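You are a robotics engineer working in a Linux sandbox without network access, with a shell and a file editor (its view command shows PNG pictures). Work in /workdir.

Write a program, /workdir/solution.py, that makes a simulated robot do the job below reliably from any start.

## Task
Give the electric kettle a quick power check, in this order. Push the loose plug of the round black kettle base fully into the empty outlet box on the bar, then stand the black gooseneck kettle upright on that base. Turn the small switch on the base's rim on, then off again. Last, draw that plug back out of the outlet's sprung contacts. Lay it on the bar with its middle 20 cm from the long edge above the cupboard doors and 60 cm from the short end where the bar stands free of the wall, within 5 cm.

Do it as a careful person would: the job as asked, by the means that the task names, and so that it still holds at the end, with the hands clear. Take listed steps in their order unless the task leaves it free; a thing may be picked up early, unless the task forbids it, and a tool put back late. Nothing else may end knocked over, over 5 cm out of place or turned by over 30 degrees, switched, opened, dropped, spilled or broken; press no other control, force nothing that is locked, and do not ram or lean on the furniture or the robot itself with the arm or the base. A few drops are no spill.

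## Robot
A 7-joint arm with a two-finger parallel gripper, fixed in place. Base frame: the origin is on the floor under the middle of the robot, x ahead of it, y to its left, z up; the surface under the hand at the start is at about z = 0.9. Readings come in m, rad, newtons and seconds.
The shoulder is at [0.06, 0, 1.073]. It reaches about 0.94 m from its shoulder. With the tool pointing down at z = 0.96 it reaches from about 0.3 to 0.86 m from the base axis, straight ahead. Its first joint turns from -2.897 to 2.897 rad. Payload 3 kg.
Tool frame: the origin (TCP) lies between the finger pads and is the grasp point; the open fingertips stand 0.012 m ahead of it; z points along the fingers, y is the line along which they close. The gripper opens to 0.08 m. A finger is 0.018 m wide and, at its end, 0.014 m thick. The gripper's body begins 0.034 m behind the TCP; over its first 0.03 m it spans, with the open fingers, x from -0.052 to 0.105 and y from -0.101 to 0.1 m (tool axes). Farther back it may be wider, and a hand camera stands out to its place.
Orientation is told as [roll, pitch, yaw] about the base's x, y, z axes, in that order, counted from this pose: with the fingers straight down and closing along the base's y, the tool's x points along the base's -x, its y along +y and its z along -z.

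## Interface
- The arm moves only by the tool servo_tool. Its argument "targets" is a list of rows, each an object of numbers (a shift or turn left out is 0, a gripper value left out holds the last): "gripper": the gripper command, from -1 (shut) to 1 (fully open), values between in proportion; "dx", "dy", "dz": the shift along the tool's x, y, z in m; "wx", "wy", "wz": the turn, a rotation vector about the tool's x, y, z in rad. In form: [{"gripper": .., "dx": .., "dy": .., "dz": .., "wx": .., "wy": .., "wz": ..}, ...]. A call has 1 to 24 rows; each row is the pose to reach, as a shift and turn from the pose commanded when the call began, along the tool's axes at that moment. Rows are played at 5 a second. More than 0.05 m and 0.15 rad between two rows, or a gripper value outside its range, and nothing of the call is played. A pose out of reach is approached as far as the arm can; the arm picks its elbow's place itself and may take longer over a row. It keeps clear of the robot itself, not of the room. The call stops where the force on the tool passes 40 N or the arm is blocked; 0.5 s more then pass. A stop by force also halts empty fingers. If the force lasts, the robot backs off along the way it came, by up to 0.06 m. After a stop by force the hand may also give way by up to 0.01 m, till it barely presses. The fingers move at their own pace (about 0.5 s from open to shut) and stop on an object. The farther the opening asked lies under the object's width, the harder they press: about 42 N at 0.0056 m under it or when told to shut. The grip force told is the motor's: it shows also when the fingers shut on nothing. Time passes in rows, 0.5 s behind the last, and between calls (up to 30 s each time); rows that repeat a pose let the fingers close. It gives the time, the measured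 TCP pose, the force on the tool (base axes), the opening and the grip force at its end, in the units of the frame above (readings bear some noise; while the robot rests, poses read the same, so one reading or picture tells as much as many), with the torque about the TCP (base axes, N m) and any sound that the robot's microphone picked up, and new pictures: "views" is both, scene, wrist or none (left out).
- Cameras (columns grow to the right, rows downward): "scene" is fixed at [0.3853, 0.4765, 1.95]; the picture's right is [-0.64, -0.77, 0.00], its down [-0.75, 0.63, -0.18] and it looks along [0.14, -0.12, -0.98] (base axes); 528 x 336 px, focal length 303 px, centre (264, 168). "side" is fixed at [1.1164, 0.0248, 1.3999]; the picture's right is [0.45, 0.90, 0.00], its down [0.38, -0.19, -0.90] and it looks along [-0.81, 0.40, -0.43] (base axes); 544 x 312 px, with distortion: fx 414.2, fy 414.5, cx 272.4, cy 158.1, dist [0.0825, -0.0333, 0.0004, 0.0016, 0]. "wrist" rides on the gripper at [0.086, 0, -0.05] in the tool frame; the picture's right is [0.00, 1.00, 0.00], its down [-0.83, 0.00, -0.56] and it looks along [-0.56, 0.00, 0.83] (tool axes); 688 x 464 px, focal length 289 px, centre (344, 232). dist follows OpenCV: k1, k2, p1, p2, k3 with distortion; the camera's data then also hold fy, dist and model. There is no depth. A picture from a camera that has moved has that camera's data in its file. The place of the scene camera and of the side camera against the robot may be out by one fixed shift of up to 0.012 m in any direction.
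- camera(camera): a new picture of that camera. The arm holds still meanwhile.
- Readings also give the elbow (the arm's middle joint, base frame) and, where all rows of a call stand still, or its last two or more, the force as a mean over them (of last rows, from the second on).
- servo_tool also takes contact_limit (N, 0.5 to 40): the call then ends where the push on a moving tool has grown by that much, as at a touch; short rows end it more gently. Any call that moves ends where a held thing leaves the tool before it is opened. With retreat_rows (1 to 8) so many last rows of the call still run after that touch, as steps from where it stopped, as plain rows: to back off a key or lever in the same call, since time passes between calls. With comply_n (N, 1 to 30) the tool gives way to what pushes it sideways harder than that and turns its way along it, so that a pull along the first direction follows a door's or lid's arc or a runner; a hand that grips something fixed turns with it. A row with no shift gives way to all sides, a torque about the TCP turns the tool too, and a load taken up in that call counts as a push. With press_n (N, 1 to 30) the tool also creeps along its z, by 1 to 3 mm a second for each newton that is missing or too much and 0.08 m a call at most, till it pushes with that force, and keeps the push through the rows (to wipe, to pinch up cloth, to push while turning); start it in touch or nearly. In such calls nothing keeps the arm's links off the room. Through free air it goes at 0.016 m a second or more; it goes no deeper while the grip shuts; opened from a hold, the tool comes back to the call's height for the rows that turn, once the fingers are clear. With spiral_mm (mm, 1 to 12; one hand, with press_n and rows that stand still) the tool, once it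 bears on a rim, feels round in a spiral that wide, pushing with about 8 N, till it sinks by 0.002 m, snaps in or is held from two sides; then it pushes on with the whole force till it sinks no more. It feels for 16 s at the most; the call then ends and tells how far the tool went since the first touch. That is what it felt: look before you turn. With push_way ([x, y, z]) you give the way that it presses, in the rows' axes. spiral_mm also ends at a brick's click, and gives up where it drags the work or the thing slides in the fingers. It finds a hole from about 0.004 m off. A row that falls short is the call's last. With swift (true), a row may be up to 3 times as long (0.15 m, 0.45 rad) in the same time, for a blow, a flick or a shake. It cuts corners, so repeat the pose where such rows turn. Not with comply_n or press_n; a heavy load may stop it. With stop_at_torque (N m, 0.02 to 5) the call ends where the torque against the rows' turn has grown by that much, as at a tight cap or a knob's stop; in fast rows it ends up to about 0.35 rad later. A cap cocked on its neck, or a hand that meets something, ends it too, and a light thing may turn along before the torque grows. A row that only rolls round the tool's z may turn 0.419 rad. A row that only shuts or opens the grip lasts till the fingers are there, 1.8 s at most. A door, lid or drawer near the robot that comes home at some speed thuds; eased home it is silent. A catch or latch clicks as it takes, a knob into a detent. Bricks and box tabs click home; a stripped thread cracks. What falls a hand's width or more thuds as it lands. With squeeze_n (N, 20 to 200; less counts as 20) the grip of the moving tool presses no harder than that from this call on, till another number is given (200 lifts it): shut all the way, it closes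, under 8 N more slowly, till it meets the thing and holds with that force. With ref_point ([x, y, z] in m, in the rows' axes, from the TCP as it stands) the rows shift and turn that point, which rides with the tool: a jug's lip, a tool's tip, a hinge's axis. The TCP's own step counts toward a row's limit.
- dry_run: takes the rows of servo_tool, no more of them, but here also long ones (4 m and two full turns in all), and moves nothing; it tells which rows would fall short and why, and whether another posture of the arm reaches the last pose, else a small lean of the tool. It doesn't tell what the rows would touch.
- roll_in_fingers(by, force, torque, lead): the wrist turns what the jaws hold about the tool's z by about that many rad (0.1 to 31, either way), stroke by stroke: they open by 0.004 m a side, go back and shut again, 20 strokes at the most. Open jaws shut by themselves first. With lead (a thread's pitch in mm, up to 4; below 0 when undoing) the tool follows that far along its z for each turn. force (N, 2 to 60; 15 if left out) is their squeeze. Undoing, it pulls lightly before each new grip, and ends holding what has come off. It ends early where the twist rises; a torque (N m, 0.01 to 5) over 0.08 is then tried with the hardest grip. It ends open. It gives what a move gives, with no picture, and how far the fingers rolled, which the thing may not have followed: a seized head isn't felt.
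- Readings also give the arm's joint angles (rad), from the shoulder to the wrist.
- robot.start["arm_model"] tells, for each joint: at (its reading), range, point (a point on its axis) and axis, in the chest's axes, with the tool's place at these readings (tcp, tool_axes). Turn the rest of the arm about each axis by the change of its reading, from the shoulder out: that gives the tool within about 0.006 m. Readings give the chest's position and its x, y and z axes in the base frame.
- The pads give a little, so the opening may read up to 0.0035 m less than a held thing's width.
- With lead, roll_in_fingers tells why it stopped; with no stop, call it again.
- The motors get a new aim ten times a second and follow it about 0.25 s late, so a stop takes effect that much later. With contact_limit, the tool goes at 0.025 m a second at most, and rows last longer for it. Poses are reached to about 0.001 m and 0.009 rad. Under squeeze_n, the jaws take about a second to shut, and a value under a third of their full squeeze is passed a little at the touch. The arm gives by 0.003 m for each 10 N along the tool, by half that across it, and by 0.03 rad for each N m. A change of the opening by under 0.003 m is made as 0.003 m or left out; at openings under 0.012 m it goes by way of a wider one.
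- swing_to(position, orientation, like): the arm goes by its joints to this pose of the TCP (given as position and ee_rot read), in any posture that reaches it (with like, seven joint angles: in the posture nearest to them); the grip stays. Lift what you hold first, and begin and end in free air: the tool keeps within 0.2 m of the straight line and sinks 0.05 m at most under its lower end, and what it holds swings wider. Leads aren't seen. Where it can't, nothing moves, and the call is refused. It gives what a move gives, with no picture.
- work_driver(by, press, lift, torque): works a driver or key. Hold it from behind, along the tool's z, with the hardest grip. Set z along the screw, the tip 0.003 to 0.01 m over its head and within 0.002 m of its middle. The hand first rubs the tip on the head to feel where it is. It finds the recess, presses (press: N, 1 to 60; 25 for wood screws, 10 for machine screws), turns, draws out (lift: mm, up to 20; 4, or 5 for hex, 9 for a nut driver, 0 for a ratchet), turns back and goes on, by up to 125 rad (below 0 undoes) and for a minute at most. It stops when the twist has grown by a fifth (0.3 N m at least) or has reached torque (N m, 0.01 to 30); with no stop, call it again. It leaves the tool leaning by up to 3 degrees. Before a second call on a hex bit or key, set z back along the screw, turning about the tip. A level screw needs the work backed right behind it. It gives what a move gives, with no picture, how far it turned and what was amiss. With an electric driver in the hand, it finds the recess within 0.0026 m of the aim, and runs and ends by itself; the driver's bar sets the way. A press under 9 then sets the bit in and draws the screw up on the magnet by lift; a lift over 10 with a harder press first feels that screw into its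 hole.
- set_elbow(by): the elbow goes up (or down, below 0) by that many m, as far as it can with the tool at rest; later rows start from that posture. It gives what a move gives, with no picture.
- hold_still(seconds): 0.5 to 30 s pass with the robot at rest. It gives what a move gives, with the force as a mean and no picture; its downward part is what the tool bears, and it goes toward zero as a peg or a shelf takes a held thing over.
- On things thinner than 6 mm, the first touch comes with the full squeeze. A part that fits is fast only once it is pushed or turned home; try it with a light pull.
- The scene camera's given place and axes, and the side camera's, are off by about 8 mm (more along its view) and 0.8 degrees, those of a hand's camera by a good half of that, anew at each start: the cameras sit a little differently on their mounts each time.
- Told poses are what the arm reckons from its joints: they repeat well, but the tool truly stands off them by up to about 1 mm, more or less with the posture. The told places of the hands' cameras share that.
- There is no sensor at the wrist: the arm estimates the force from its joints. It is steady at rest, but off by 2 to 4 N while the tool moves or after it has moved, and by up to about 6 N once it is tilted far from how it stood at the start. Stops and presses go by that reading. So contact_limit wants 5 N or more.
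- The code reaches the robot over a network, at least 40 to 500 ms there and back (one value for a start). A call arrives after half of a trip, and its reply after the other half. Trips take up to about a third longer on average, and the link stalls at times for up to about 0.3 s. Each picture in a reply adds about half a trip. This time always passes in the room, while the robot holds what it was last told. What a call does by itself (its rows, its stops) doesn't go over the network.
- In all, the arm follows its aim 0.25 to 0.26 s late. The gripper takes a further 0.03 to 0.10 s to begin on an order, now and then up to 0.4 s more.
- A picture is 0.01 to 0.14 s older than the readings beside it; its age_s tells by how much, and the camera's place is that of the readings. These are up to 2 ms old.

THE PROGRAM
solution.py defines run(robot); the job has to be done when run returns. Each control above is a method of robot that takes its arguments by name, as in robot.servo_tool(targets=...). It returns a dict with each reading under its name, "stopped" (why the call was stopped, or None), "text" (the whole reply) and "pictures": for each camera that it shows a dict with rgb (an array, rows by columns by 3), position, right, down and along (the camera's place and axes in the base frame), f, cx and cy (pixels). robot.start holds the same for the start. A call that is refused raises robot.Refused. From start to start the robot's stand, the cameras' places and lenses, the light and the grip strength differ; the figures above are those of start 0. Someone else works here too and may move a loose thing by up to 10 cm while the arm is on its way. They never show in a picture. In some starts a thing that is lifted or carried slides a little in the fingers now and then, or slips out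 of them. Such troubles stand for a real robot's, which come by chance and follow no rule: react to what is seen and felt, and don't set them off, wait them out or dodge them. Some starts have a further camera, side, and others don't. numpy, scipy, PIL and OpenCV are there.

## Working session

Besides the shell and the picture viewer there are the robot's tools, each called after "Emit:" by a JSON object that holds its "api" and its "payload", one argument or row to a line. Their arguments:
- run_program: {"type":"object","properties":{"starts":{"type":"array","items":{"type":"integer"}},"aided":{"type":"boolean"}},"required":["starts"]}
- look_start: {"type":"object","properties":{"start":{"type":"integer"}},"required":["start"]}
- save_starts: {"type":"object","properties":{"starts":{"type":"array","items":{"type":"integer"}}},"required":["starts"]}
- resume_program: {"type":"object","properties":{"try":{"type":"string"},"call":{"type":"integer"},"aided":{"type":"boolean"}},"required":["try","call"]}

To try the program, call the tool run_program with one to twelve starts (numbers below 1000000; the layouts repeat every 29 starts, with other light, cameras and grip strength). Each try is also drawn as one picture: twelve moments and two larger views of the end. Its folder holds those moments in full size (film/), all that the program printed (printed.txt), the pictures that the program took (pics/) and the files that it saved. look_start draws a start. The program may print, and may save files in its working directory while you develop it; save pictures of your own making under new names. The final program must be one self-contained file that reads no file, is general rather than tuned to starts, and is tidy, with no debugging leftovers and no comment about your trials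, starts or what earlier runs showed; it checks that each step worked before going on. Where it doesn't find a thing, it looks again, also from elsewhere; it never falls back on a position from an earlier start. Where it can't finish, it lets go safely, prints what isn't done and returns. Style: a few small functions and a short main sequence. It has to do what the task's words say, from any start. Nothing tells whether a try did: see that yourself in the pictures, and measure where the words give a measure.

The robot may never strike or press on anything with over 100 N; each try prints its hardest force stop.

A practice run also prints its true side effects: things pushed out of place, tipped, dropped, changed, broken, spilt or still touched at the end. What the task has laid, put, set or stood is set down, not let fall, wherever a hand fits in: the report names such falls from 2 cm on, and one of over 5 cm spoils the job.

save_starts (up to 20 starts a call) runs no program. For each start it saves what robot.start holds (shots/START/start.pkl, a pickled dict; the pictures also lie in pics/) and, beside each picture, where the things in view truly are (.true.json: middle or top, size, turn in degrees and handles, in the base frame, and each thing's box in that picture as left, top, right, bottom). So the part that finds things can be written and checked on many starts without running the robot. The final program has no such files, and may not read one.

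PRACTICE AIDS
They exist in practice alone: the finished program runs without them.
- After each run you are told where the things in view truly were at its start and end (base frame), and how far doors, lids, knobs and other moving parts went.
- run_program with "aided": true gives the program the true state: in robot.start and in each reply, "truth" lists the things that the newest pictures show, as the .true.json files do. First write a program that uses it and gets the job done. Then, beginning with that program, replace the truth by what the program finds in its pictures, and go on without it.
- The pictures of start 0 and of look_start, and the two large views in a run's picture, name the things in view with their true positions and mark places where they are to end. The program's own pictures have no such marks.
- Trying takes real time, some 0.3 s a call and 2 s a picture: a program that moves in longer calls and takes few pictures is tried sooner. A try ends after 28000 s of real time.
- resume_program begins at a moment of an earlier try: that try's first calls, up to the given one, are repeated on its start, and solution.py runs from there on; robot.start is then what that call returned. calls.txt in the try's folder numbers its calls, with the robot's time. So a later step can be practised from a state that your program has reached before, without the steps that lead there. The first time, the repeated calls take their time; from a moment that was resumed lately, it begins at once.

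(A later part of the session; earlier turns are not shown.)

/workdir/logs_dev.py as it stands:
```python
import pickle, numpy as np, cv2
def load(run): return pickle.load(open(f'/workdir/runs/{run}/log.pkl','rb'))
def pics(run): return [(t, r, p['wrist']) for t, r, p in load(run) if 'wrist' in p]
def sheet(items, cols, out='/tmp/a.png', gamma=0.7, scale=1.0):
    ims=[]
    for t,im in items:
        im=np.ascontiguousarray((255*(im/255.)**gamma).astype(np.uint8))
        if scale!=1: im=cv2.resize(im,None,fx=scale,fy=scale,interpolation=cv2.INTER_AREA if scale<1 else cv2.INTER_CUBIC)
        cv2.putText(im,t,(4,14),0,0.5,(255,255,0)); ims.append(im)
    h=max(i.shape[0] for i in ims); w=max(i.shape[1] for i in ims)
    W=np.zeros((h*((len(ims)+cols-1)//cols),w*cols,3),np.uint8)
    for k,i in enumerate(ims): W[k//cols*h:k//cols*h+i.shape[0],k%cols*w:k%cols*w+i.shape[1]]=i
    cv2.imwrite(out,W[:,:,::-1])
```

Emit:
{"api": "run_program", "payload": {
  "starts": [2113,5214,7315,11416,23517,41618,67719,90820,133921,270022,512123,804224]
}}

```text
start 2113: the program ran to its end; ended at 235 s after 118 calls; force stops 0; side effects: none; picture: runs/022_start2113/film.png
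truly, at the start (base frame, m): kettle base plug middle [0.6, 0.28, 0.921], turned 180.0 degrees; socket middle [0.726, 0.34, 0.962], turned -90.0 degrees; gooseneck kettle middle [0.42, 0.707, 0.975], turned 90.0 degrees; kettle's base top [0.435, 0.425, 0.918], turned 90.0 degrees; kettle switch middle [0.327, 0.425, 0.925], turned to -0.0 degrees (shut 0.0, open 14.0); kettle base cord middle [0.585, 0.384, 0.928]; burr grinder middle [0.463, -0.16, 1.074], turned 90.0 degrees; burr grinder plug middle [0.712, 0.02, 0.962], turned -90.0 degrees; dosing cup middle [0.35, -0.03, 0.925], turned 90.0 degrees; kettle base middle [0.417, 0.425, 0.912], turned 90.0 degrees; burr grinder cord middle [0.633, -0.038, 0.906]
truly, at the end (base frame, m): kettle base plug middle [0.493, 0.253, 0.92], turned 158.0 degrees; socket middle [0.726, 0.34, 0.962], turned -90.0 degrees; gooseneck kettle middle [0.438, 0.43, 0.993], turned 79.0 degrees; kettle's base top [0.437, 0.424, 0.918], turned 89.0 degrees; kettle switch middle [0.329, 0.426, 0.925], turned to -0.0 degrees (shut 0.0, open 14.0); kettle lid middle [0.437, 0.424, 1.077], turned 79.0 degrees; kettle base cord middle [0.549, 0.343, 0.916]; kettle base middle [0.419, 0.425, 0.912], turned 89.0 degrees; dosing cup middle [0.35, -0.03, 0.925], turned 90.0 degrees; burr grinder middle [0.463, -0.16, 1.074], turned 90.0 degrees; burr grinder plug middle [0.712, 0.02, 0.962], turned -90.0 degrees; burr grinder cord middle [0.633, -0.038, 0.906]; steel grounds cup middle [0.42, -0.16, 0.957], turned 90.0 degrees
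truly, parts that move: kettle switch turns from 0 (shut) to 14 (open) degrees: -0 at the start, -0 to 14 on the way, -0 at the end; grinder switch turns from 0 (shut) to 60 (open) degrees: 0 at the start, 0 to 0 on the way, 0 at the end; dial turns from 0 (shut) to 355 (open) degrees: 0 at the start, 0 to 0 on the way, 0 at the end; cup cupboard door turns from 0 (shut) to 108 (open) degrees: 0 at the start, 0 to 0 on the way, 0 at the end
The power check is done.

start 5214: the program ran to its end; ended at 260 s after 119 calls; force stops 0; side effects: none; picture: runs/022_start5214/film.png
truly, at the start (base frame, m): kettle base plug middle [0.6, 0.28, 0.921], turned 180.0 degrees; socket middle [0.726, 0.34, 0.962], turned -90.0 degrees; gooseneck kettle middle [0.42, 0.707, 0.975], turned 90.0 degrees; kettle's base top [0.435, 0.425, 0.918], turned 90.0 degrees; kettle switch middle [0.327, 0.425, 0.925], turned to -0.0 degrees (shut 0.0, open 14.0); kettle base middle [0.417, 0.425, 0.912], turned 90.0 degrees; kettle base cord middle [0.585, 0.384, 0.928]; hopper lid middle [0.485, -0.16, 1.256], turned 90.0 degrees; dosing cup middle [0.35, -0.03, 0.925], turned 90.0 degrees; grinder switch middle [0.388, -0.16, 1.102], turned to 0.0 degrees (shut 0.0, open 60.0)
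truly, at the end (base frame, m): kettle base plug middle [0.492, 0.253, 0.92], turned 157.0 degrees; socket middle [0.726, 0.34, 0.962], turned -90.0 degrees; gooseneck kettle middle [0.437, 0.43, 0.993], turned 79.0 degrees; kettle's base top [0.436, 0.425, 0.918], turned 89.0 degrees; kettle switch middle [0.328, 0.426, 0.925], turned to -0.0 degrees (shut 0.0, open 14.0); kettle lid middle [0.436, 0.424, 1.077], turned 79.0 degrees; kettle base cord middle [0.549, 0.343, 0.916]; kettle base middle [0.419, 0.425, 0.912], turned 89.0 degrees; hopper lid middle [0.485, -0.16, 1.256], turned 90.0 degrees; dosing cup middle [0.35, -0.03, 0.925], turned 90.0 degrees; grinder switch middle [0.388, -0.16, 1.102], turned to 0.0 degrees (shut 0.0, open 60.0); burr grinder middle [0.463, -0.16, 1.074], turned 90.0 degrees; burr grinder plug middle [0.712, 0.02, 0.962], turned -90.0 degrees; burr grinder cord middle [0.633, -0.038, 0.906]; steel grounds cup middle [0.42, -0.16, 0.957], turned 90.0 degrees
truly, parts that move: kettle switch turns from 0 (shut) to 14 (open) degrees: -0 at the start, -0 to 14 on the way, -0 at the end; grinder switch turns from 0 (shut) to 60 (open) degrees: 0 at the start, 0 to 0 on the way, 0 at the end; dial turns from 0 (shut) to 355 (open) degrees: 0 at the start, 0 to 0 on the way, 0 at the end; cup cupboard door turns from 0 (shut) to 108 (open) degrees: 0 at the start, 0 to 0 on the way, 0 at the end
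The power check is done.

start 7315: the program ran to its end; ended at 245 s after 119 calls; force stops 0; side effects: none; picture: runs/022_start7315/film.png
truly, at the start (base frame, m): kettle base plug middle [0.6, 0.33, 0.921], turned 180.0 degrees; socket middle [0.726, 0.39, 0.962], turned -90.0 degrees; gooseneck kettle middle [0.42, 0.757, 0.975], turned 90.0 degrees; kettle's base top [0.435, 0.475, 0.918], turned 90.0 degrees; kettle switch middle [0.327, 0.475, 0.925], turned to -0.0 degrees (shut 0.0, open 14.0); hopper lid middle [0.485, -0.11, 1.256], turned 90.0 degrees; kettle base cord middle [0.585, 0.434, 0.928]; kettle base middle [0.417, 0.475, 0.912], turned 90.0 degrees; burr grinder plug middle [0.712, 0.07, 0.962], turned -90.0 degrees; grinder switch middle [0.388, -0.11, 1.102], turned to 0.0 degrees (shut 0.0, open 60.0); burr grinder middle [0.463, -0.11, 1.074], turned 90.0 degrees; dosing cup middle [0.35, 0.02, 0.925], turned 90.0 degrees
truly, at the end (base frame, m): kettle base plug middle [0.49, 0.304, 0.92], turned 156.0 degrees; socket middle [0.726, 0.39, 0.962], turned -90.0 degrees; gooseneck kettle middle [0.438, 0.48, 0.993], turned 82.0 degrees; kettle's base top [0.437, 0.474, 0.918], turned 89.0 degrees; kettle switch middle [0.329, 0.476, 0.925], turned to -0.0 degrees (shut 0.0, open 14.0); kettle lid middle [0.437, 0.473, 1.077], turned 82.0 degrees; kettle base cord middle [0.548, 0.392, 0.916]; hopper lid middle [0.485, -0.11, 1.256], turned 90.0 degrees; kettle base middle [0.42, 0.474, 0.912], turned 89.0 degrees; dosing cup middle [0.35, 0.02, 0.925], turned 90.0 degrees; grinder switch middle [0.388, -0.11, 1.102], turned to 0.0 degrees (shut 0.0, open 60.0); burr grinder middle [0.463, -0.11,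 1.074], turned 90.0 degrees; burr grinder plug middle [0.712, 0.07, 0.962], turned -90.0 degrees; burr grinder cord middle [0.633, 0.012, 0.906]; steel grounds cup middle [0.42, -0.11, 0.957], turned 90.0 degrees
truly, parts that move: kettle switch turns from 0 (shut) to 14 (open) degrees: -0 at the start, -0 to 14 on the way, -0 at the end; grinder switch turns from 0 (shut) to 60 (open) degrees: 0 at the start, 0 to 0 on the way, 0 at the end; dial turns from 0 (shut) to 355 (open) degrees: 0 at the start, 0 to 0 on the way, 0 at the end; cup cupboard door turns from 0 (shut) to 108 (open) degrees: 0 at the start, 0 to 0 on the way, 0 at the end
The power check is done.

start 11416: the program ran to its end; ended at 242 s after 118 calls; force stops 0; side effects: none; picture: runs/022_start11416/film.png
truly, at the start (base frame, m): kettle base plug middle [0.6, 0.28, 0.921], turned 180.0 degrees; socket middle [0.726, 0.34, 0.962], turned -90.0 degrees; gooseneck kettle middle [0.42, 0.707, 0.975], turned 90.0 degrees; kettle's base top [0.435, 0.425, 0.918], turned 90.0 degrees; kettle switch middle [0.327, 0.425, 0.925], turned to -0.0 degrees (shut 0.0, open 14.0); hopper lid middle [0.485, -0.16, 1.256], turned 90.0 degrees; grinder switch middle [0.388, -0.16, 1.102], turned to 0.0 degrees (shut 0.0, open 60.0); burr grinder middle [0.463, -0.16, 1.074], turned 90.0 degrees; dosing cup middle [0.35, -0.03, 0.925], turned 90.0 degrees; steel grounds cup middle [0.42, -0.16, 0.957], turned 90.0 degrees; burr grinder plug middle [0.712, 0.02, 0.962], turned -90.0 degrees; burr grinder cord middle [0.633, -0.038, 0.906]
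truly, at the end (base frame, m): kettle base plug middle [0.492, 0.253, 0.92], turned 158.0 degrees; socket middle [0.726, 0.34, 0.962], turned -90.0 degrees; gooseneck kettle middle [0.438, 0.43, 0.993], turned 77.0 degrees; kettle's base top [0.436, 0.425, 0.918], turned 89.0 degrees; kettle switch middle [0.328, 0.427, 0.925], turned to -0.0 degrees (shut 0.0, open 14.0); kettle lid middle [0.437, 0.424, 1.077], turned 77.0 degrees; kettle base cord middle [0.548, 0.342, 0.916]; kettle base middle [0.419, 0.425, 0.912], turned 89.0 degrees; hopper lid middle [0.485, -0.16, 1.256], turned 90.0 degrees; grinder switch middle [0.388, -0.16, 1.102], turned to 0.0 degrees (shut 0.0, open 60.0); burr grinder middle [0.463, -0.16, 1.074], turned 90.0 degrees; burr grinder plug middle [0.712, 0.02, 0.962], turned -90.0 degrees; burr grinder cord middle [0.633, -0.038, 0.906]; steel grounds cup middle [0.42, -0.16, 0.957], turned 90.0 degrees
truly, parts that move: kettle switch turns from 0 (shut) to 14 (open) degrees: -0 at the start, -0 to 14 on the way, -0 at the end; grinder switch turns from 0 (shut) to 60 (open) degrees: 0 at the start, 0 to 0 on the way, 0 at the end; dial turns from 0 (shut) to 355 (open) degrees: 0 at the start, 0 to 0 on the way, 0 at the end; cup cupboard door turns from 0 (shut) to 108 (open) degrees: 0 at the start, 0 to 0 on the way, 0 at the end
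The power check is done.

start 23517: the program ran to its end; ended at 248 s after 119 calls; force stops 0; side effects: none; picture: runs/022_start23517/film.png
truly, at the start (base frame, m): kettle base plug middle [0.6, 0.281, 0.921], turned 180.0 degrees; socket middle [0.726, 0.34, 0.962], turned -90.0 degrees; gooseneck kettle middle [0.42, 0.707, 0.975], turned 90.0 degrees; kettle's base top [0.435, 0.425, 0.918], turned 90.0 degrees; kettle switch middle [0.327, 0.425, 0.925], turned to -0.0 degrees (shut 0.0, open 14.0)
truly, at the end (base frame, m): kettle base plug middle [0.493, 0.252, 0.92], turned 159.0 degrees; socket middle [0.726, 0.34, 0.962], turned -90.0 degrees; gooseneck kettle middle [0.437, 0.43, 0.993], turned 81.0 degrees; kettle's base top [0.436, 0.425, 0.918], turned 90.0 degrees; kettle switch middle [0.328, 0.425, 0.925], turned to -0.0 degrees (shut 0.0, open 14.0); kettle lid middle [0.436, 0.424, 1.077], turned 81.0 degrees; kettle base cord middle [0.548, 0.343, 0.916]; kettle base middle [0.418, 0.425, 0.912], turned 90.0 degrees; hopper lid middle [0.485, -0.16, 1.256], turned 90.0 degrees; dosing cup middle [0.35, -0.03, 0.925], turned 90.0 degrees; grinder switch middle [0.388, -0.16, 1.102], turned to 0.0 degrees (shut 0.0, open 60.0); burr grinder middle [0.463, -0.16, 1.074], turned 90.0 degrees; burr grinder plug middle [0.712, 0.02, 0.962], turned -90.0 degrees; burr grinder cord middle [0.633, -0.038, 0.906]; steel grounds cup middle [0.42, -0.16, 0.957], turned 90.0 degrees
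truly, parts that move: kettle switch turns from 0 (shut) to 14 (open) degrees: -0 at the start, -0 to 14 on the way, -0 at the end; grinder switch turns from 0 (shut) to 60 (open) degrees: 0 at the start, 0 to 0 on the way, 0 at the end; dial turns from 0 (shut) to 355 (open) degrees: 0 at the start, 0 to 0 on the way, 0 at the end; cup cupboard door turns from 0 (shut) to 108 (open) degrees: 0 at the start, 0 to 0 on the way, 0 at the end
The power check is done.

start 41618: the program ran to its end; ended at 259 s after 119 calls; force stops 0; side effects: none; picture: runs/022_start41618/film.png
truly, at the start (base frame, m): kettle base plug middle [0.65, 0.28, 0.921], turned 180.0 degrees; socket middle [0.776, 0.34, 0.962], turned -90.0 degrees; gooseneck kettle middle [0.47, 0.707, 0.975], turned 90.0 degrees; kettle's base top [0.485, 0.425, 0.918], turned 90.0 degrees; kettle switch middle [0.377, 0.425, 0.925], turned to -0.0 degrees (shut 0.0, open 14.0); kettle base middle [0.467, 0.425, 0.912], turned 90.0 degrees
truly, at the end (base frame, m): kettle base plug middle [0.543, 0.256, 0.92], turned 157.0 degrees; socket middle [0.776, 0.34, 0.962], turned -90.0 degrees; gooseneck kettle middle [0.487, 0.43, 0.993], turned 78.0 degrees; kettle's base top [0.486, 0.425, 0.918], turned 89.0 degrees; kettle switch middle [0.378, 0.426, 0.925], turned to -0.0 degrees (shut 0.0, open 14.0); kettle lid middle [0.486, 0.423, 1.077], turned 78.0 degrees; kettle base cord middle [0.6, 0.345, 0.916]; kettle base middle [0.469, 0.425, 0.912], turned 89.0 degrees; hopper lid middle [0.535, -0.16, 1.256], turned 90.0 degrees; dosing cup middle [0.4, -0.03, 0.925], turned 90.0 degrees; grinder switch middle [0.438, -0.16, 1.102], turned to 0.0 degrees (shut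 0.0, open 60.0); burr grinder middle [0.513, -0.16, 1.074], turned 90.0 degrees; burr grinder plug middle [0.762, 0.02, 0.962], turned -90.0 degrees; burr grinder cord middle [0.683, -0.038, 0.906]; steel grounds cup middle [0.47, -0.16, 0.957], turned 90.0 degrees
truly, parts that move: kettle switch turns from 0 (shut) to 14 (open) degrees: -0 at the start, -0 to 14 on the way, -0 at the end; grinder switch turns from 0 (shut) to 60 (open) degrees: 0 at the start, 0 to 0 on the way, 0 at the end; dial turns from 0 (shut) to 355 (open) degrees: 0 at the start, 0 to 0 on the way, 0 at the end; cup cupboard door turns from 0 (shut) to 108 (open) degrees: 0 at the start, 0 to 0 on the way, 0 at the end
The power check is done.

start 67719: the program ran to its end; ended at 236 s after 119 calls; force stops 0; side effects: none; picture: runs/022_start67719/film.png
truly, at the start (base frame, m): kettle base plug middle [0.6, 0.33, 0.921], turned 180.0 degrees; socket middle [0.726, 0.39, 0.962], turned -90.0 degrees; gooseneck kettle middle [0.42, 0.757, 0.975], turned 90.0 degrees; kettle's base top [0.435, 0.475, 0.918], turned 90.0 degrees; kettle switch middle [0.327, 0.475, 0.925], turned to -0.0 degrees (shut 0.0, open 14.0); kettle lid middle [0.42, 0.75, 1.059], turned 90.0 degrees; kettle base middle [0.417, 0.475, 0.912], turned 90.0 degrees
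truly, at the end (base frame, m): kettle base plug middle [0.496, 0.304, 0.92], turned 158.0 degrees; socket middle [0.726, 0.39, 0.962], turned -90.0 degrees; gooseneck kettle middle [0.439, 0.48, 0.993], turned 84.0 degrees; kettle's base top [0.437, 0.474, 0.918], turned 89.0 degrees; kettle switch middle [0.329, 0.475, 0.925], turned to -0.0 degrees (shut 0.0, open 14.0); kettle lid middle [0.438, 0.473, 1.077], turned 84.0 degrees; kettle base cord middle [0.551, 0.394, 0.916]; hopper lid middle [0.485, -0.11, 1.256], turned 90.0 degrees; kettle base middle [0.419, 0.474, 0.912], turned 89.0 degrees; dosing cup middle [0.35, 0.02, 0.925], turned 90.0 degrees; grinder switch middle [0.388, -0.11, 1.102], turned to 0.0 degrees (shut 0.0, open 60.0); burr grinder plug middle [0.712, 0.07, 0.962], turned -90.0 degrees; burr grinder middle [0.463, -0.11, 1.074], turned 90.0 degrees; burr grinder cord middle [0.633, 0.012, 0.906]; steel grounds cup middle [0.42, -0.11, 0.957], turned 90.0 degrees
truly, parts that move: kettle switch turns from 0 (shut) to 14 (open) degrees: -0 at the start, -0 to 14 on the way, -0 at the end; grinder switch turns from 0 (shut) to 60 (open) degrees: 0 at the start, 0 to 0 on the way, 0 at the end; dial turns from 0 (shut) to 355 (open) degrees: 0 at the start, 0 to 0 on the way, 0 at the end; cup cupboard door turns from 0 (shut) to 108 (open) degrees: 0 at the start, 0 to 0 on the way, 0 at the end
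The power check is done.

start 90820: the program ran to its end; ended at 251 s after 119 calls; force stops 0; side effects: none; picture: runs/022_start90820/film.png
truly, at the start (base frame, m): kettle base plug middle [0.6, 0.28, 0.921], turned 180.0 degrees; socket middle [0.726, 0.34, 0.962], turned -90.0 degrees; gooseneck kettle middle [0.42, 0.707, 0.975], turned 90.0 degrees; kettle's base top [0.435, 0.425, 0.918], turned 90.0 degrees; kettle switch middle [0.327, 0.425, 0.925], turned to -0.0 degrees (shut 0.0, open 14.0); kettle base middle [0.417, 0.425, 0.912], turned 90.0 degrees; kettle lid middle [0.42, 0.7, 1.059], turned 90.0 degrees; kettle base cord middle [0.585, 0.384, 0.928]
truly, at the end (base frame, m): kettle base plug middle [0.492, 0.257, 0.92], turned 156.0 degrees; socket middle [0.726, 0.34, 0.962], turned -90.0 degrees; gooseneck kettle middle [0.439, 0.43, 0.993], turned 74.0 degrees; kettle's base top [0.436, 0.425, 0.918], turned 89.0 degrees; kettle switch middle [0.329, 0.426, 0.925], turned to -0.0 degrees (shut 0.0, open 14.0); kettle lid middle [0.437, 0.423, 1.077], turned 74.0 degrees; kettle base cord middle [0.55, 0.345, 0.917]; kettle base middle [0.419, 0.425, 0.912], turned 89.0 degrees; hopper lid middle [0.485, -0.16, 1.256], turned 90.0 degrees; dosing cup middle [0.35, -0.03, 0.925], turned 90.0 degrees; burr grinder plug middle [0.712, 0.02, 0.962], turned -90.0 degrees; burr grinder middle [0.463, -0.16, 1.074], turned 90.0 degrees; burr grinder cord middle [0.633, -0.038, 0.906]; steel grounds cup middle [0.42, -0.16, 0.957], turned 90.0 degrees
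truly, parts that move: kettle switch turns from 0 (shut) to 14 (open) degrees: -0 at the start, -0 to 14 on the way, -0 at the end; grinder switch turns from 0 (shut) to 60 (open) degrees: 0 at the start, 0 to 0 on the way, 0 at the end; dial turns from 0 (shut) to 355 (open) degrees: 0 at the start, 0 to 0 on the way, 0 at the end; cup cupboard door turns from 0 (shut) to 108 (open) degrees: 0 at the start, 0 to 0 on the way, 0 at the end
The power check is done.

start 133921: the program ran to its end; ended at 314 s after 151 calls; force stops 0; side effects: none; picture: runs/022_start133921/film.png
truly, at the start (base frame, m): kettle base plug middle [0.6, 0.28, 0.921], turned 180.0 degrees; socket middle [0.726, 0.34, 0.962], turned -90.0 degrees; gooseneck kettle middle [0.42, 0.707, 0.975], turned 90.0 degrees; kettle's base top [0.435, 0.425, 0.918], turned 90.0 degrees; kettle switch middle [0.327, 0.425, 0.925], turned to -0.0 degrees (shut 0.0, open 14.0); kettle base middle [0.417, 0.425, 0.912], turned 90.0 degrees
truly, at the end (base frame, m): kettle base plug middle [0.492, 0.257, 0.92], turned 156.0 degrees; socket middle [0.726, 0.34, 0.962], turned -90.0 degrees; gooseneck kettle middle [0.437, 0.431, 0.993], turned 78.0 degrees; kettle's base top [0.436, 0.425, 0.918], turned 89.0 degrees; kettle switch middle [0.328, 0.426, 0.925], turned to -0.0 degrees (shut 0.0, open 14.0); kettle lid middle [0.436, 0.424, 1.077], turned 78.0 degrees; kettle base cord middle [0.549, 0.345, 0.916]; kettle base middle [0.419, 0.425, 0.912], turned 89.0 degrees; hopper lid middle [0.485, -0.16, 1.256], turned 90.0 degrees; dosing cup middle [0.35, -0.03, 0.925], turned 90.0 degrees; grinder switch middle [0.388, -0.16, 1.102], turned to 0.0 degrees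 (shut 0.0, open 60.0); burr grinder plug middle [0.712, 0.02, 0.962], turned -90.0 degrees; burr grinder middle [0.463, -0.16, 1.074], turned 90.0 degrees; burr grinder cord middle [0.633, -0.038, 0.906]; steel grounds cup middle [0.42, -0.16, 0.957], turned 90.0 degrees
truly, parts that move: kettle switch turns from 0 (shut) to 14 (open) degrees: -0 at the start, -0 to 14 on the way, -0 at the end; grinder switch turns from 0 (shut) to 60 (open) degrees: 0 at the start, 0 to 0 on the way, 0 at the end; dial turns from 0 (shut) to 355 (open) degrees: 0 at the start, 0 to 0 on the way, 0 at the end; cup cupboard door turns from 0 (shut) to 108 (open) degrees: 0 at the start, 0 to 0 on the way, 0 at the end
Setback: the kettle or its base was not found
Setback: the empty outlet was not found
The power check is done.

start 270022: the program ran to its end; ended at 236 s after 118 calls; force stops 0; side effects: none; picture: runs/022_start270022/film.png
truly, at the start (base frame, m): kettle base plug middle [0.65, 0.28, 0.921], turned 180.0 degrees; socket middle [0.776, 0.34, 0.962], turned -90.0 degrees; gooseneck kettle middle [0.47, 0.707, 0.975], turned 90.0 degrees; kettle's base top [0.485, 0.425, 0.918], turned 90.0 degrees; kettle switch middle [0.377, 0.425, 0.925], turned to -0.0 degrees (shut 0.0, open 14.0); hopper lid middle [0.535, -0.16, 1.256], turned 90.0 degrees
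truly, at the end (base frame, m): kettle base plug middle [0.543, 0.254, 0.92], turned 157.0 degrees; socket middle [0.776, 0.34, 0.962], turned -90.0 degrees; gooseneck kettle middle [0.488, 0.431, 0.993], turned 78.0 degrees; kettle's base top [0.486, 0.425, 0.918], turned 89.0 degrees; kettle switch middle [0.379, 0.426, 0.925], turned to -0.0 degrees (shut 0.0, open 14.0); kettle lid middle [0.487, 0.424, 1.077], turned 78.0 degrees; kettle base cord middle [0.6, 0.343, 0.916]; kettle base middle [0.469, 0.425, 0.912], turned 89.0 degrees; hopper lid middle [0.535, -0.16, 1.256], turned 90.0 degrees; dosing cup middle [0.4, -0.03, 0.925], turned 90.0 degrees; grinder switch middle [0.438, -0.16, 1.102], turned to 0.0 degrees (shut 0.0, open 60.0); burr grinder middle [0.513, -0.16, 1.074], turned 90.0 degrees; burr grinder plug middle [0.762, 0.02, 0.962], turned -90.0 degrees; burr grinder cord middle [0.683, -0.038, 0.906]; steel grounds cup middle [0.47, -0.16, 0.957], turned 90.0 degrees
truly, parts that move: kettle switch turns from 0 (shut) to 14 (open) degrees: -0 at the start, -0 to 14 on the way, -0 at the end; grinder switch turns from 0 (shut) to 60 (open) degrees: 0 at the start, 0 to 0 on the way, 0 at the end; dial turns from 0 (shut) to 355 (open) degrees: 0 at the start, 0 to 0 on the way, 0 at the end; cup cupboard door turns from 0 (shut) to 108 (open) degrees: 0 at the start, 0 to 0 on the way, 0 at the end
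The power check is done.

start 512123: the program ran to its end; ended at 287 s after 118 calls; force stops 0; side effects: none; picture: runs/022_start512123/film.png
truly, at the start (base frame, m): kettle base plug middle [0.65, 0.28, 0.921], turned 180.0 degrees; socket middle [0.776, 0.34, 0.962], turned -90.0 degrees; gooseneck kettle middle [0.47, 0.707, 0.975], turned 90.0 degrees; kettle's base top [0.485, 0.425, 0.918], turned 90.0 degrees; kettle switch middle [0.377, 0.425, 0.925], turned to -0.0 degrees (shut 0.0, open 14.0); kettle base middle [0.467, 0.425, 0.912], turned 90.0 degrees
truly, at the end (base frame, m): kettle base plug middle [0.544, 0.255, 0.92], turned 157.0 degrees; socket middle [0.776, 0.34, 0.962], turned -90.0 degrees; gooseneck kettle middle [0.489, 0.43, 0.993], turned 74.0 degrees; kettle's base top [0.487, 0.424, 0.918], turned 89.0 degrees; kettle switch middle [0.379, 0.425, 0.925], turned to -0.0 degrees (shut 0.0, open 14.0); kettle lid middle [0.487, 0.424, 1.077], turned 74.0 degrees; kettle base cord middle [0.6, 0.344, 0.916]; kettle base middle [0.469, 0.424, 0.912], turned 89.0 degrees; hopper lid middle [0.535, -0.16, 1.256], turned 90.0 degrees; dosing cup middle [0.4, -0.03, 0.925], turned 90.0 degrees; burr grinder middle [0.513, -0.16, 1.074], turned 90.0 degrees; burr grinder plug middle [0.762, 0.02, 0.962], turned -90.0 degrees; burr grinder cord middle [0.683, -0.038, 0.906]; steel grounds cup middle [0.47, -0.16, 0.957], turned 90.0 degrees
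truly, parts that move: kettle switch turns from 0 (shut) to 14 (open) degrees: -0 at the start, -0 to 14 on the way, -0 at the end; grinder switch turns from 0 (shut) to 60 (open) degrees: 0 at the start, 0 to 0 on the way, 0 at the end; dial turns from 0 (shut) to 355 (open) degrees: 0 at the start, 0 to 0 on the way, 0 at the end; cup cupboard door turns from 0 (shut) to 108 (open) degrees: 0 at the start, 0 to 0 on the way, 0 at the end
The power check is done.

start 804224: the program ran to its end; ended at 254 s after 119 calls; force stops 0; side effects: none; picture: runs/022_start804224/film.png
truly, at the start (base frame, m): kettle base plug middle [0.6, 0.28, 0.921], turned 180.0 degrees; socket middle [0.726, 0.34, 0.962], turned -90.0 degrees; gooseneck kettle middle [0.42, 0.707, 0.975], turned 90.0 degrees; kettle's base top [0.435, 0.425, 0.918], turned 90.0 degrees; kettle switch middle [0.327, 0.425, 0.925], turned to -0.0 degrees (shut 0.0, open 14.0); kettle base middle [0.417, 0.425, 0.912], turned 90.0 degrees; kettle lid middle [0.42, 0.7, 1.059], turned 90.0 degrees; kettle base cord middle [0.585, 0.384, 0.928]
truly, at the end (base frame, m): kettle base plug middle [0.491, 0.254, 0.92], turned 157.0 degrees; socket middle [0.726, 0.34, 0.962], turned -90.0 degrees; gooseneck kettle middle [0.439, 0.431, 0.993], turned 79.0 degrees; kettle's base top [0.437, 0.425, 0.918], turned 89.0 degrees; kettle switch middle [0.329, 0.427, 0.925], turned to -0.0 degrees (shut 0.0, open 14.0); kettle lid middle [0.437, 0.425, 1.077], turned 79.0 degrees; kettle base cord middle [0.549, 0.343, 0.916]; kettle base middle [0.419, 0.425, 0.912], turned 89.0 degrees; dosing cup middle [0.35, -0.03, 0.925], turned 90.0 degrees; burr grinder middle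 [0.463, -0.16, 1.074], turned 90.0 degrees; burr grinder plug middle [0.712, 0.02, 0.962], turned -90.0 degrees; burr grinder cord middle [0.633, -0.038, 0.906]; steel grounds cup middle [0.42, -0.16, 0.957], turned 90.0 degrees
truly, parts that move: kettle switch turns from 0 (shut) to 14 (open) degrees: -0 at the start, -0 to 14 on the way, -0 at the end; grinder switch turns from 0 (shut) to 60 (open) degrees: 0 at the start, 0 to 0 on the way, 0 at the end; dial turns from 0 (shut) to 355 (open) degrees: 0 at the start, 0 to 0 on the way, 0 at the end; cup cupboard door turns from 0 (shut) to 108 (open) degrees: 0 at the start, 0 to 0 on the way, 0 at the end
The power check is done.
```

```bash
cd /workdir && ls runs/022_start133921 runs/022_start133921/pics | head -80; sed -n 1,60p runs/022_start133921/calls.txt | cut -c1-160; cat fin_dev.py; cat mont.py
```

```text
runs/022_start133921:
calls.txt
film
film.png
pics
printed.txt
solution.py

runs/022_start133921/pics:
000_scene.json
000_scene.png
000_side.json
000_side.png
000_wrist.json
000_wrist.png
003_wrist.json
003_wrist.png
006_wrist.json
006_wrist.png
008_wrist.json
008_wrist.png
011_wrist.json
011_wrist.png
014_wrist.json
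014_wrist.png
016_wrist.json
016_wrist.png
019_wrist.json
019_wrist.png
027_wrist.json
027_wrist.png
030_wrist.json
030_wrist.png
032_wrist.json
032_wrist.png
035_wrist.json
035_wrist.png
038_wrist.json
038_wrist.png
045_wrist.json
045_wrist.png
048_wrist.json
048_wrist.png
051_wrist.json
051_wrist.png
053_wrist.json
053_wrist.png
056_wrist.json
056_wrist.png
058_wrist.json
058_wrist.png
061_wrist.json
061_wrist.png
067_wrist.json
067_wrist.png
070_wrist.json
070_wrist.png
075_wrist.json
075_wrist.png
078_wrist.json
078_wrist.png
084_wrist.json
084_wrist.png
086_wrist.json
086_wrist.png
094_wrist.json
094_wrist.png
101_wrist.json
101_wrist.png
103_wrist.json
103_wrist.png
106_wrist.json
106_wrist.png
108_wrist.json
108_wrist.png
112_wrist.json
112_wrist.png
114_wrist.json
114_wrist.png
118_wrist.json
1 1.4 s servo_tool
2 4.0 s servo_tool
3 4.8 s servo_tool
4 7.1 s servo_tool
5 8.0 s servo_tool
6 10.2 s servo_tool
7 11.1 s servo_tool
8 13.5 s servo_tool
9 14.4 s servo_tool
10 18.8 s servo_tool
11 19.7 s servo_tool
12 22.5 s servo_tool
13 23.4 s servo_tool
14 26.4 s servo_tool
15 27.3 s servo_tool
16 39.0 s servo_tool
17 40.2 s servo_tool
18 42.6 s swing_to
19 44.5 s servo_tool
20 46.4 s servo_tool
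21 47.3 s servo_tool
22 49.5 s servo_tool
23 50.4 s servo_tool
24 52.6 s servo_tool
25 53.5 s servo_tool
26 55.9 s servo_tool
27 56.8 s servo_tool
28 61.2 s servo_tool
29 62.1 s servo_tool
30 63.5 s servo_tool
31 64.8 s servo_tool
32 66.8 s swing_to
33 67.9 s servo_tool
34 71.6 s servo_tool
35 72.5 s servo_tool
36 74.7 s servo_tool
37 75.6 s servo_tool
38 77.8 s servo_tool
39 78.7 s servo_tool
40 81.1 s servo_tool
41 82.0 s servo_tool
42 86.4 s servo_tool
43 87.3 s servo_tool
44 90.3 s servo_tool
45 91.2 s servo_tool
46 94.2 s servo_tool
47 95.1 s servo_tool
48 111.4 s servo_tool
49 112.7 s servo_tool
50 115.1 s swing_to
51 116.8 s servo_tool
52 117.7 s servo_tool
53 120.1 s servo_tool
54 121.0 s servo_tool
55 125.1 s servo_tool
56 127.2 s swing_to
57 129.4 s servo_tool
58 130.3 s servo_tool
59 134.6 s servo_tool
60 135.5 s servo_tool
import sys; sys.path.insert(0,'/workdir')
from logs_dev import *
from final import *
np.set_printoptions(precision=1,suppress=True,linewidth=200)
RUNS=['016_start3','016_start4','014_start5']+['017_start%d'%i for i in range(6,12)]
def views(run):
    m=np.zeros(6); out=[]
    for t,r,p in pics(run):
        v=View(dict(r,pictures={'wrist':p}),m); v.tag=t; v.tool=tool_pose(r); v.truth={x['name']:x for x in r.get('truth',[])}; v.rgb=p['rgb']; out.append(v)
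    return out,m
def first(vs,name): return next(v.truth[name] for v in vs if name in v.truth)
def tag(vs,t,k=0): return [v for v in vs if v.tag==t][k]
if __name__=='__main__':
  for run in RUNS:
    vs,m=views(run); face=np.array(first(vs,'socket')['centre'])-[0.011,0,0]
    o0=find_outlet(vs[1:6],2); o1=find_outlet(vs[1:8],4); m1=m.copy(); o2=find_outlet(vs[1:8]+[tag(vs,'front')],4)
    print(run,(o0.p-face)*1e3,(o1.p-face)*1e3,(o2.p-face)*1e3,np.degrees(heading(-o2.R[:,0])).round(1),m1*1e3,m*1e3)
    b=find(vs[1:6],BASE,np.zeros(3),1.05); print('   goal',(find_goal(vs[1:6],b.p)-face+[0.235,0.09,0.062])*1e3)
import sys
from PIL import Image, ImageDraw
out=sys.argv[1]; cols=int(sys.argv[2]); fs=sys.argv[3:]
ims=[Image.open(f).convert('RGB') for f in fs]
w=max(i.width for i in ims); h=max(i.height for i in ims)
W=Image.new('RGB',(w*cols,h*((len(ims)+cols-1)//cols)))
for k,(i,f) in enumerate(zip(ims,fs)):
    ImageDraw.Draw(i).text((4,4),'/'.join(f.split('/')[-3:]),fill=(255,255,0)); W.paste(i,((k%cols)*w,(k//cols)*h))
W.save(out)
```

View /workdir/runs/022_start133921/film.png

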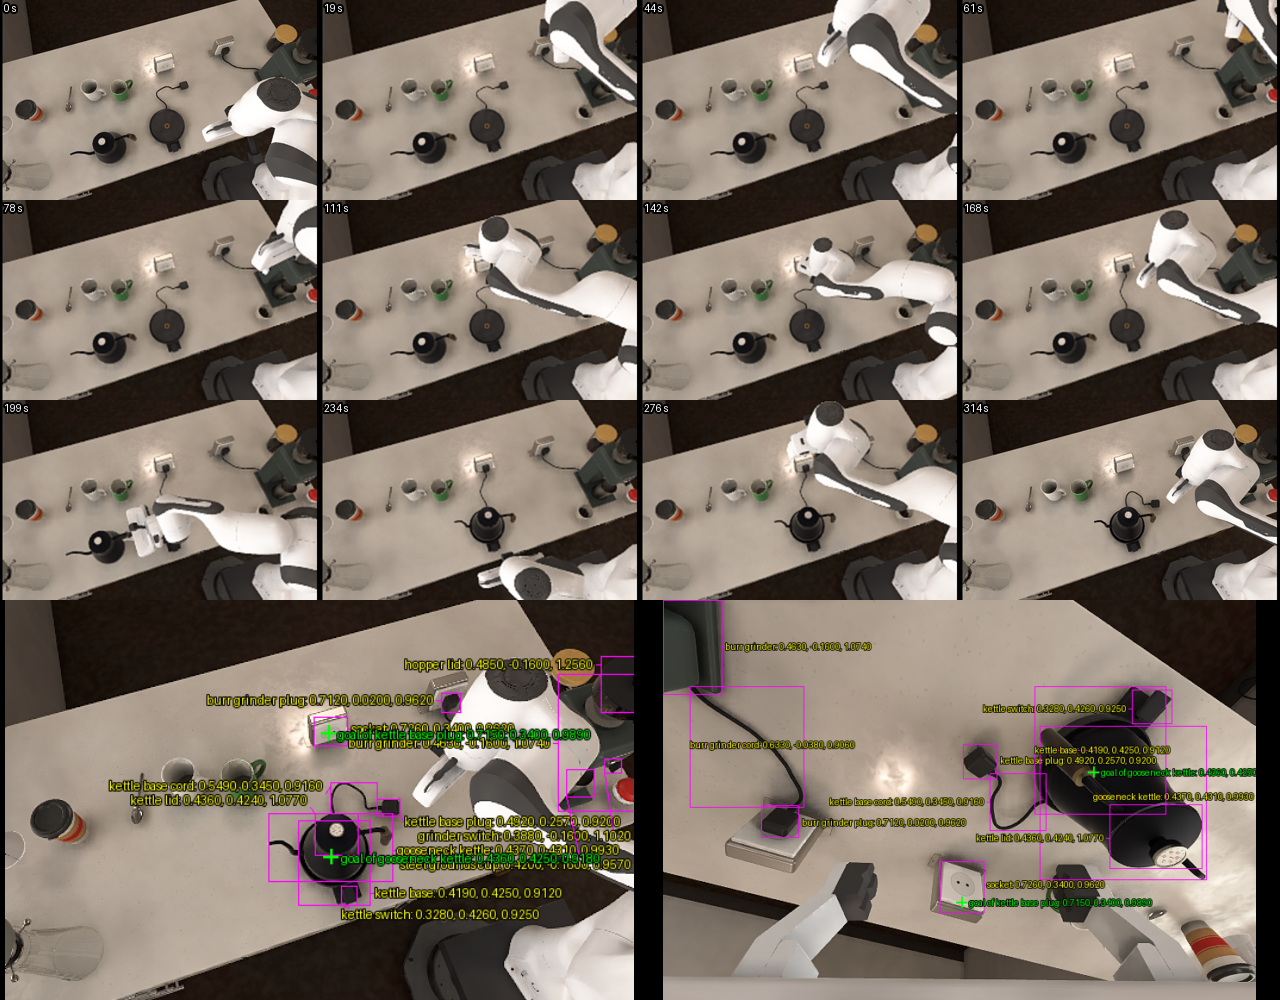

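```bash
cd /workdir && P=runs/022_start133921/pics; python mont.py /tmp/m1.png 3 $P/003_wrist.png $P/006_wrist.png $P/008_wrist.png $P/011_wrist.png $P/014_wrist.png $P/016_wrist.png $P/019_wrist.png; cat $P/003_wrist.json; cat logs_dev.py; cat shim_dev.py
```

```text
{"position": [0.2028, 0.3177, 1.4342], "right": [-0.8401, 0.5425, -0.0014], "down": [0.5017, 0.7779, 0.3784], "along": [0.2064, 0.3171, -0.9257], "f": 289.1, "cx": 344.0, "cy": 232.0, "age_s": 0.102}import pickle, numpy as np, cv2
def load(run): return pickle.load(open(f'/workdir/runs/{run}/log.pkl','rb'))
def pics(run): return [(t, r, p['wrist']) for t, r, p in load(run) if 'wrist' in p]
def sheet(items, cols, out='/tmp/a.png', gamma=0.7, scale=1.0):
    ims=[]
    for t,im in items:
        im=np.ascontiguousarray((255*(im/255.)**gamma).astype(np.uint8))
        if scale!=1: im=cv2.resize(im,None,fx=scale,fy=scale,interpolation=cv2.INTER_AREA if scale<1 else cv2.INTER_CUBIC)
        cv2.putText(im,t,(4,14),0,0.5,(255,255,0)); ims.append(im)
    h=max(i.shape[0] for i in ims); w=max(i.shape[1] for i in ims)
    W=np.zeros((h*((len(ims)+cols-1)//cols),w*cols,3),np.uint8)
    for k,i in enumerate(ims): W[k//cols*h:k//cols*h+i.shape[0],k%cols*w:k%cols*w+i.shape[1]]=i
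    cv2.imwrite(out,W[:,:,::-1])


import pickle, sys
_run = run
PL, KE, SW, BA = 'kettle base plug', 'gooseneck kettle', 'kettle switch', "kettle's base"
class Spy:
    def __init__(s, robot):
        s.r, s.start, s.Refused, s.log, s.f = robot, robot.start, robot.Refused, [], open('log.txt', 'w')
    def __getattr__(s, name):
        def call(**kw):
            fr, st = sys._getframe(1), []
            while fr and fr.f_code.co_name != 'succeeds':
                st.append('%s:%d' % (fr.f_code.co_name, fr.f_lineno)); fr = fr.f_back
            r = getattr(s.r, name)(**kw)
            tag = '/'.join(st[::-1][:3])
            extra = [l[:110] for l in r['text'].split('\n') if l.split(':')[0] not in ('time','position','ee_rot','force','ft_torque','finger_gap','grip_force','joint angles','elbow','chest position','chest axes') and not l.startswith('joints allow') and 'mean' not in l]
            T = {t['name']: (t.get('centre', t.get('top')), t.get('yaw'), t.get('tilt'), t.get('now')) for t in r.get('truth', []) if t['name'] in (PL, KE, SW, BA)} if r.get('pictures') else ''
            print(len(s.log), r['time'], tag, r['position'], r['ee_rot'], 'F', r['force'], r['finger_gap'], extra, 'q', np.round(r['joint angles'], 2).tolist(), T, file=s.f, flush=True)
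            s.log.append((tag, {k: v for k, v in r.items() if k != 'pictures'}, {k: v for k, v in r.get('pictures', {}).items() if k == 'wrist'}))
            return r
        return call
def run(robot):
    spy = Spy(robot)
    _ih = in_hand
    def ih(arm, view, thing, grip, details=()):
        g = _ih(arm, view, thing, grip, details); n = PLUG_GRIP if thing is PLUG else KETTLE_GRIP
        t = n.twist_to(g); print('   in_hand', thing.name, (t[:3] * 1e3).round(1), np.degrees(t[3:]).round(1), round(match([view], thing.core, arm.pose @ g.inverse()), 2), file=spy.f)
        return g
    globals()['in_hand'] = ih
    try: _run(spy)
    finally: pickle.dump(spy.log, open('log.pkl', 'wb'))
```

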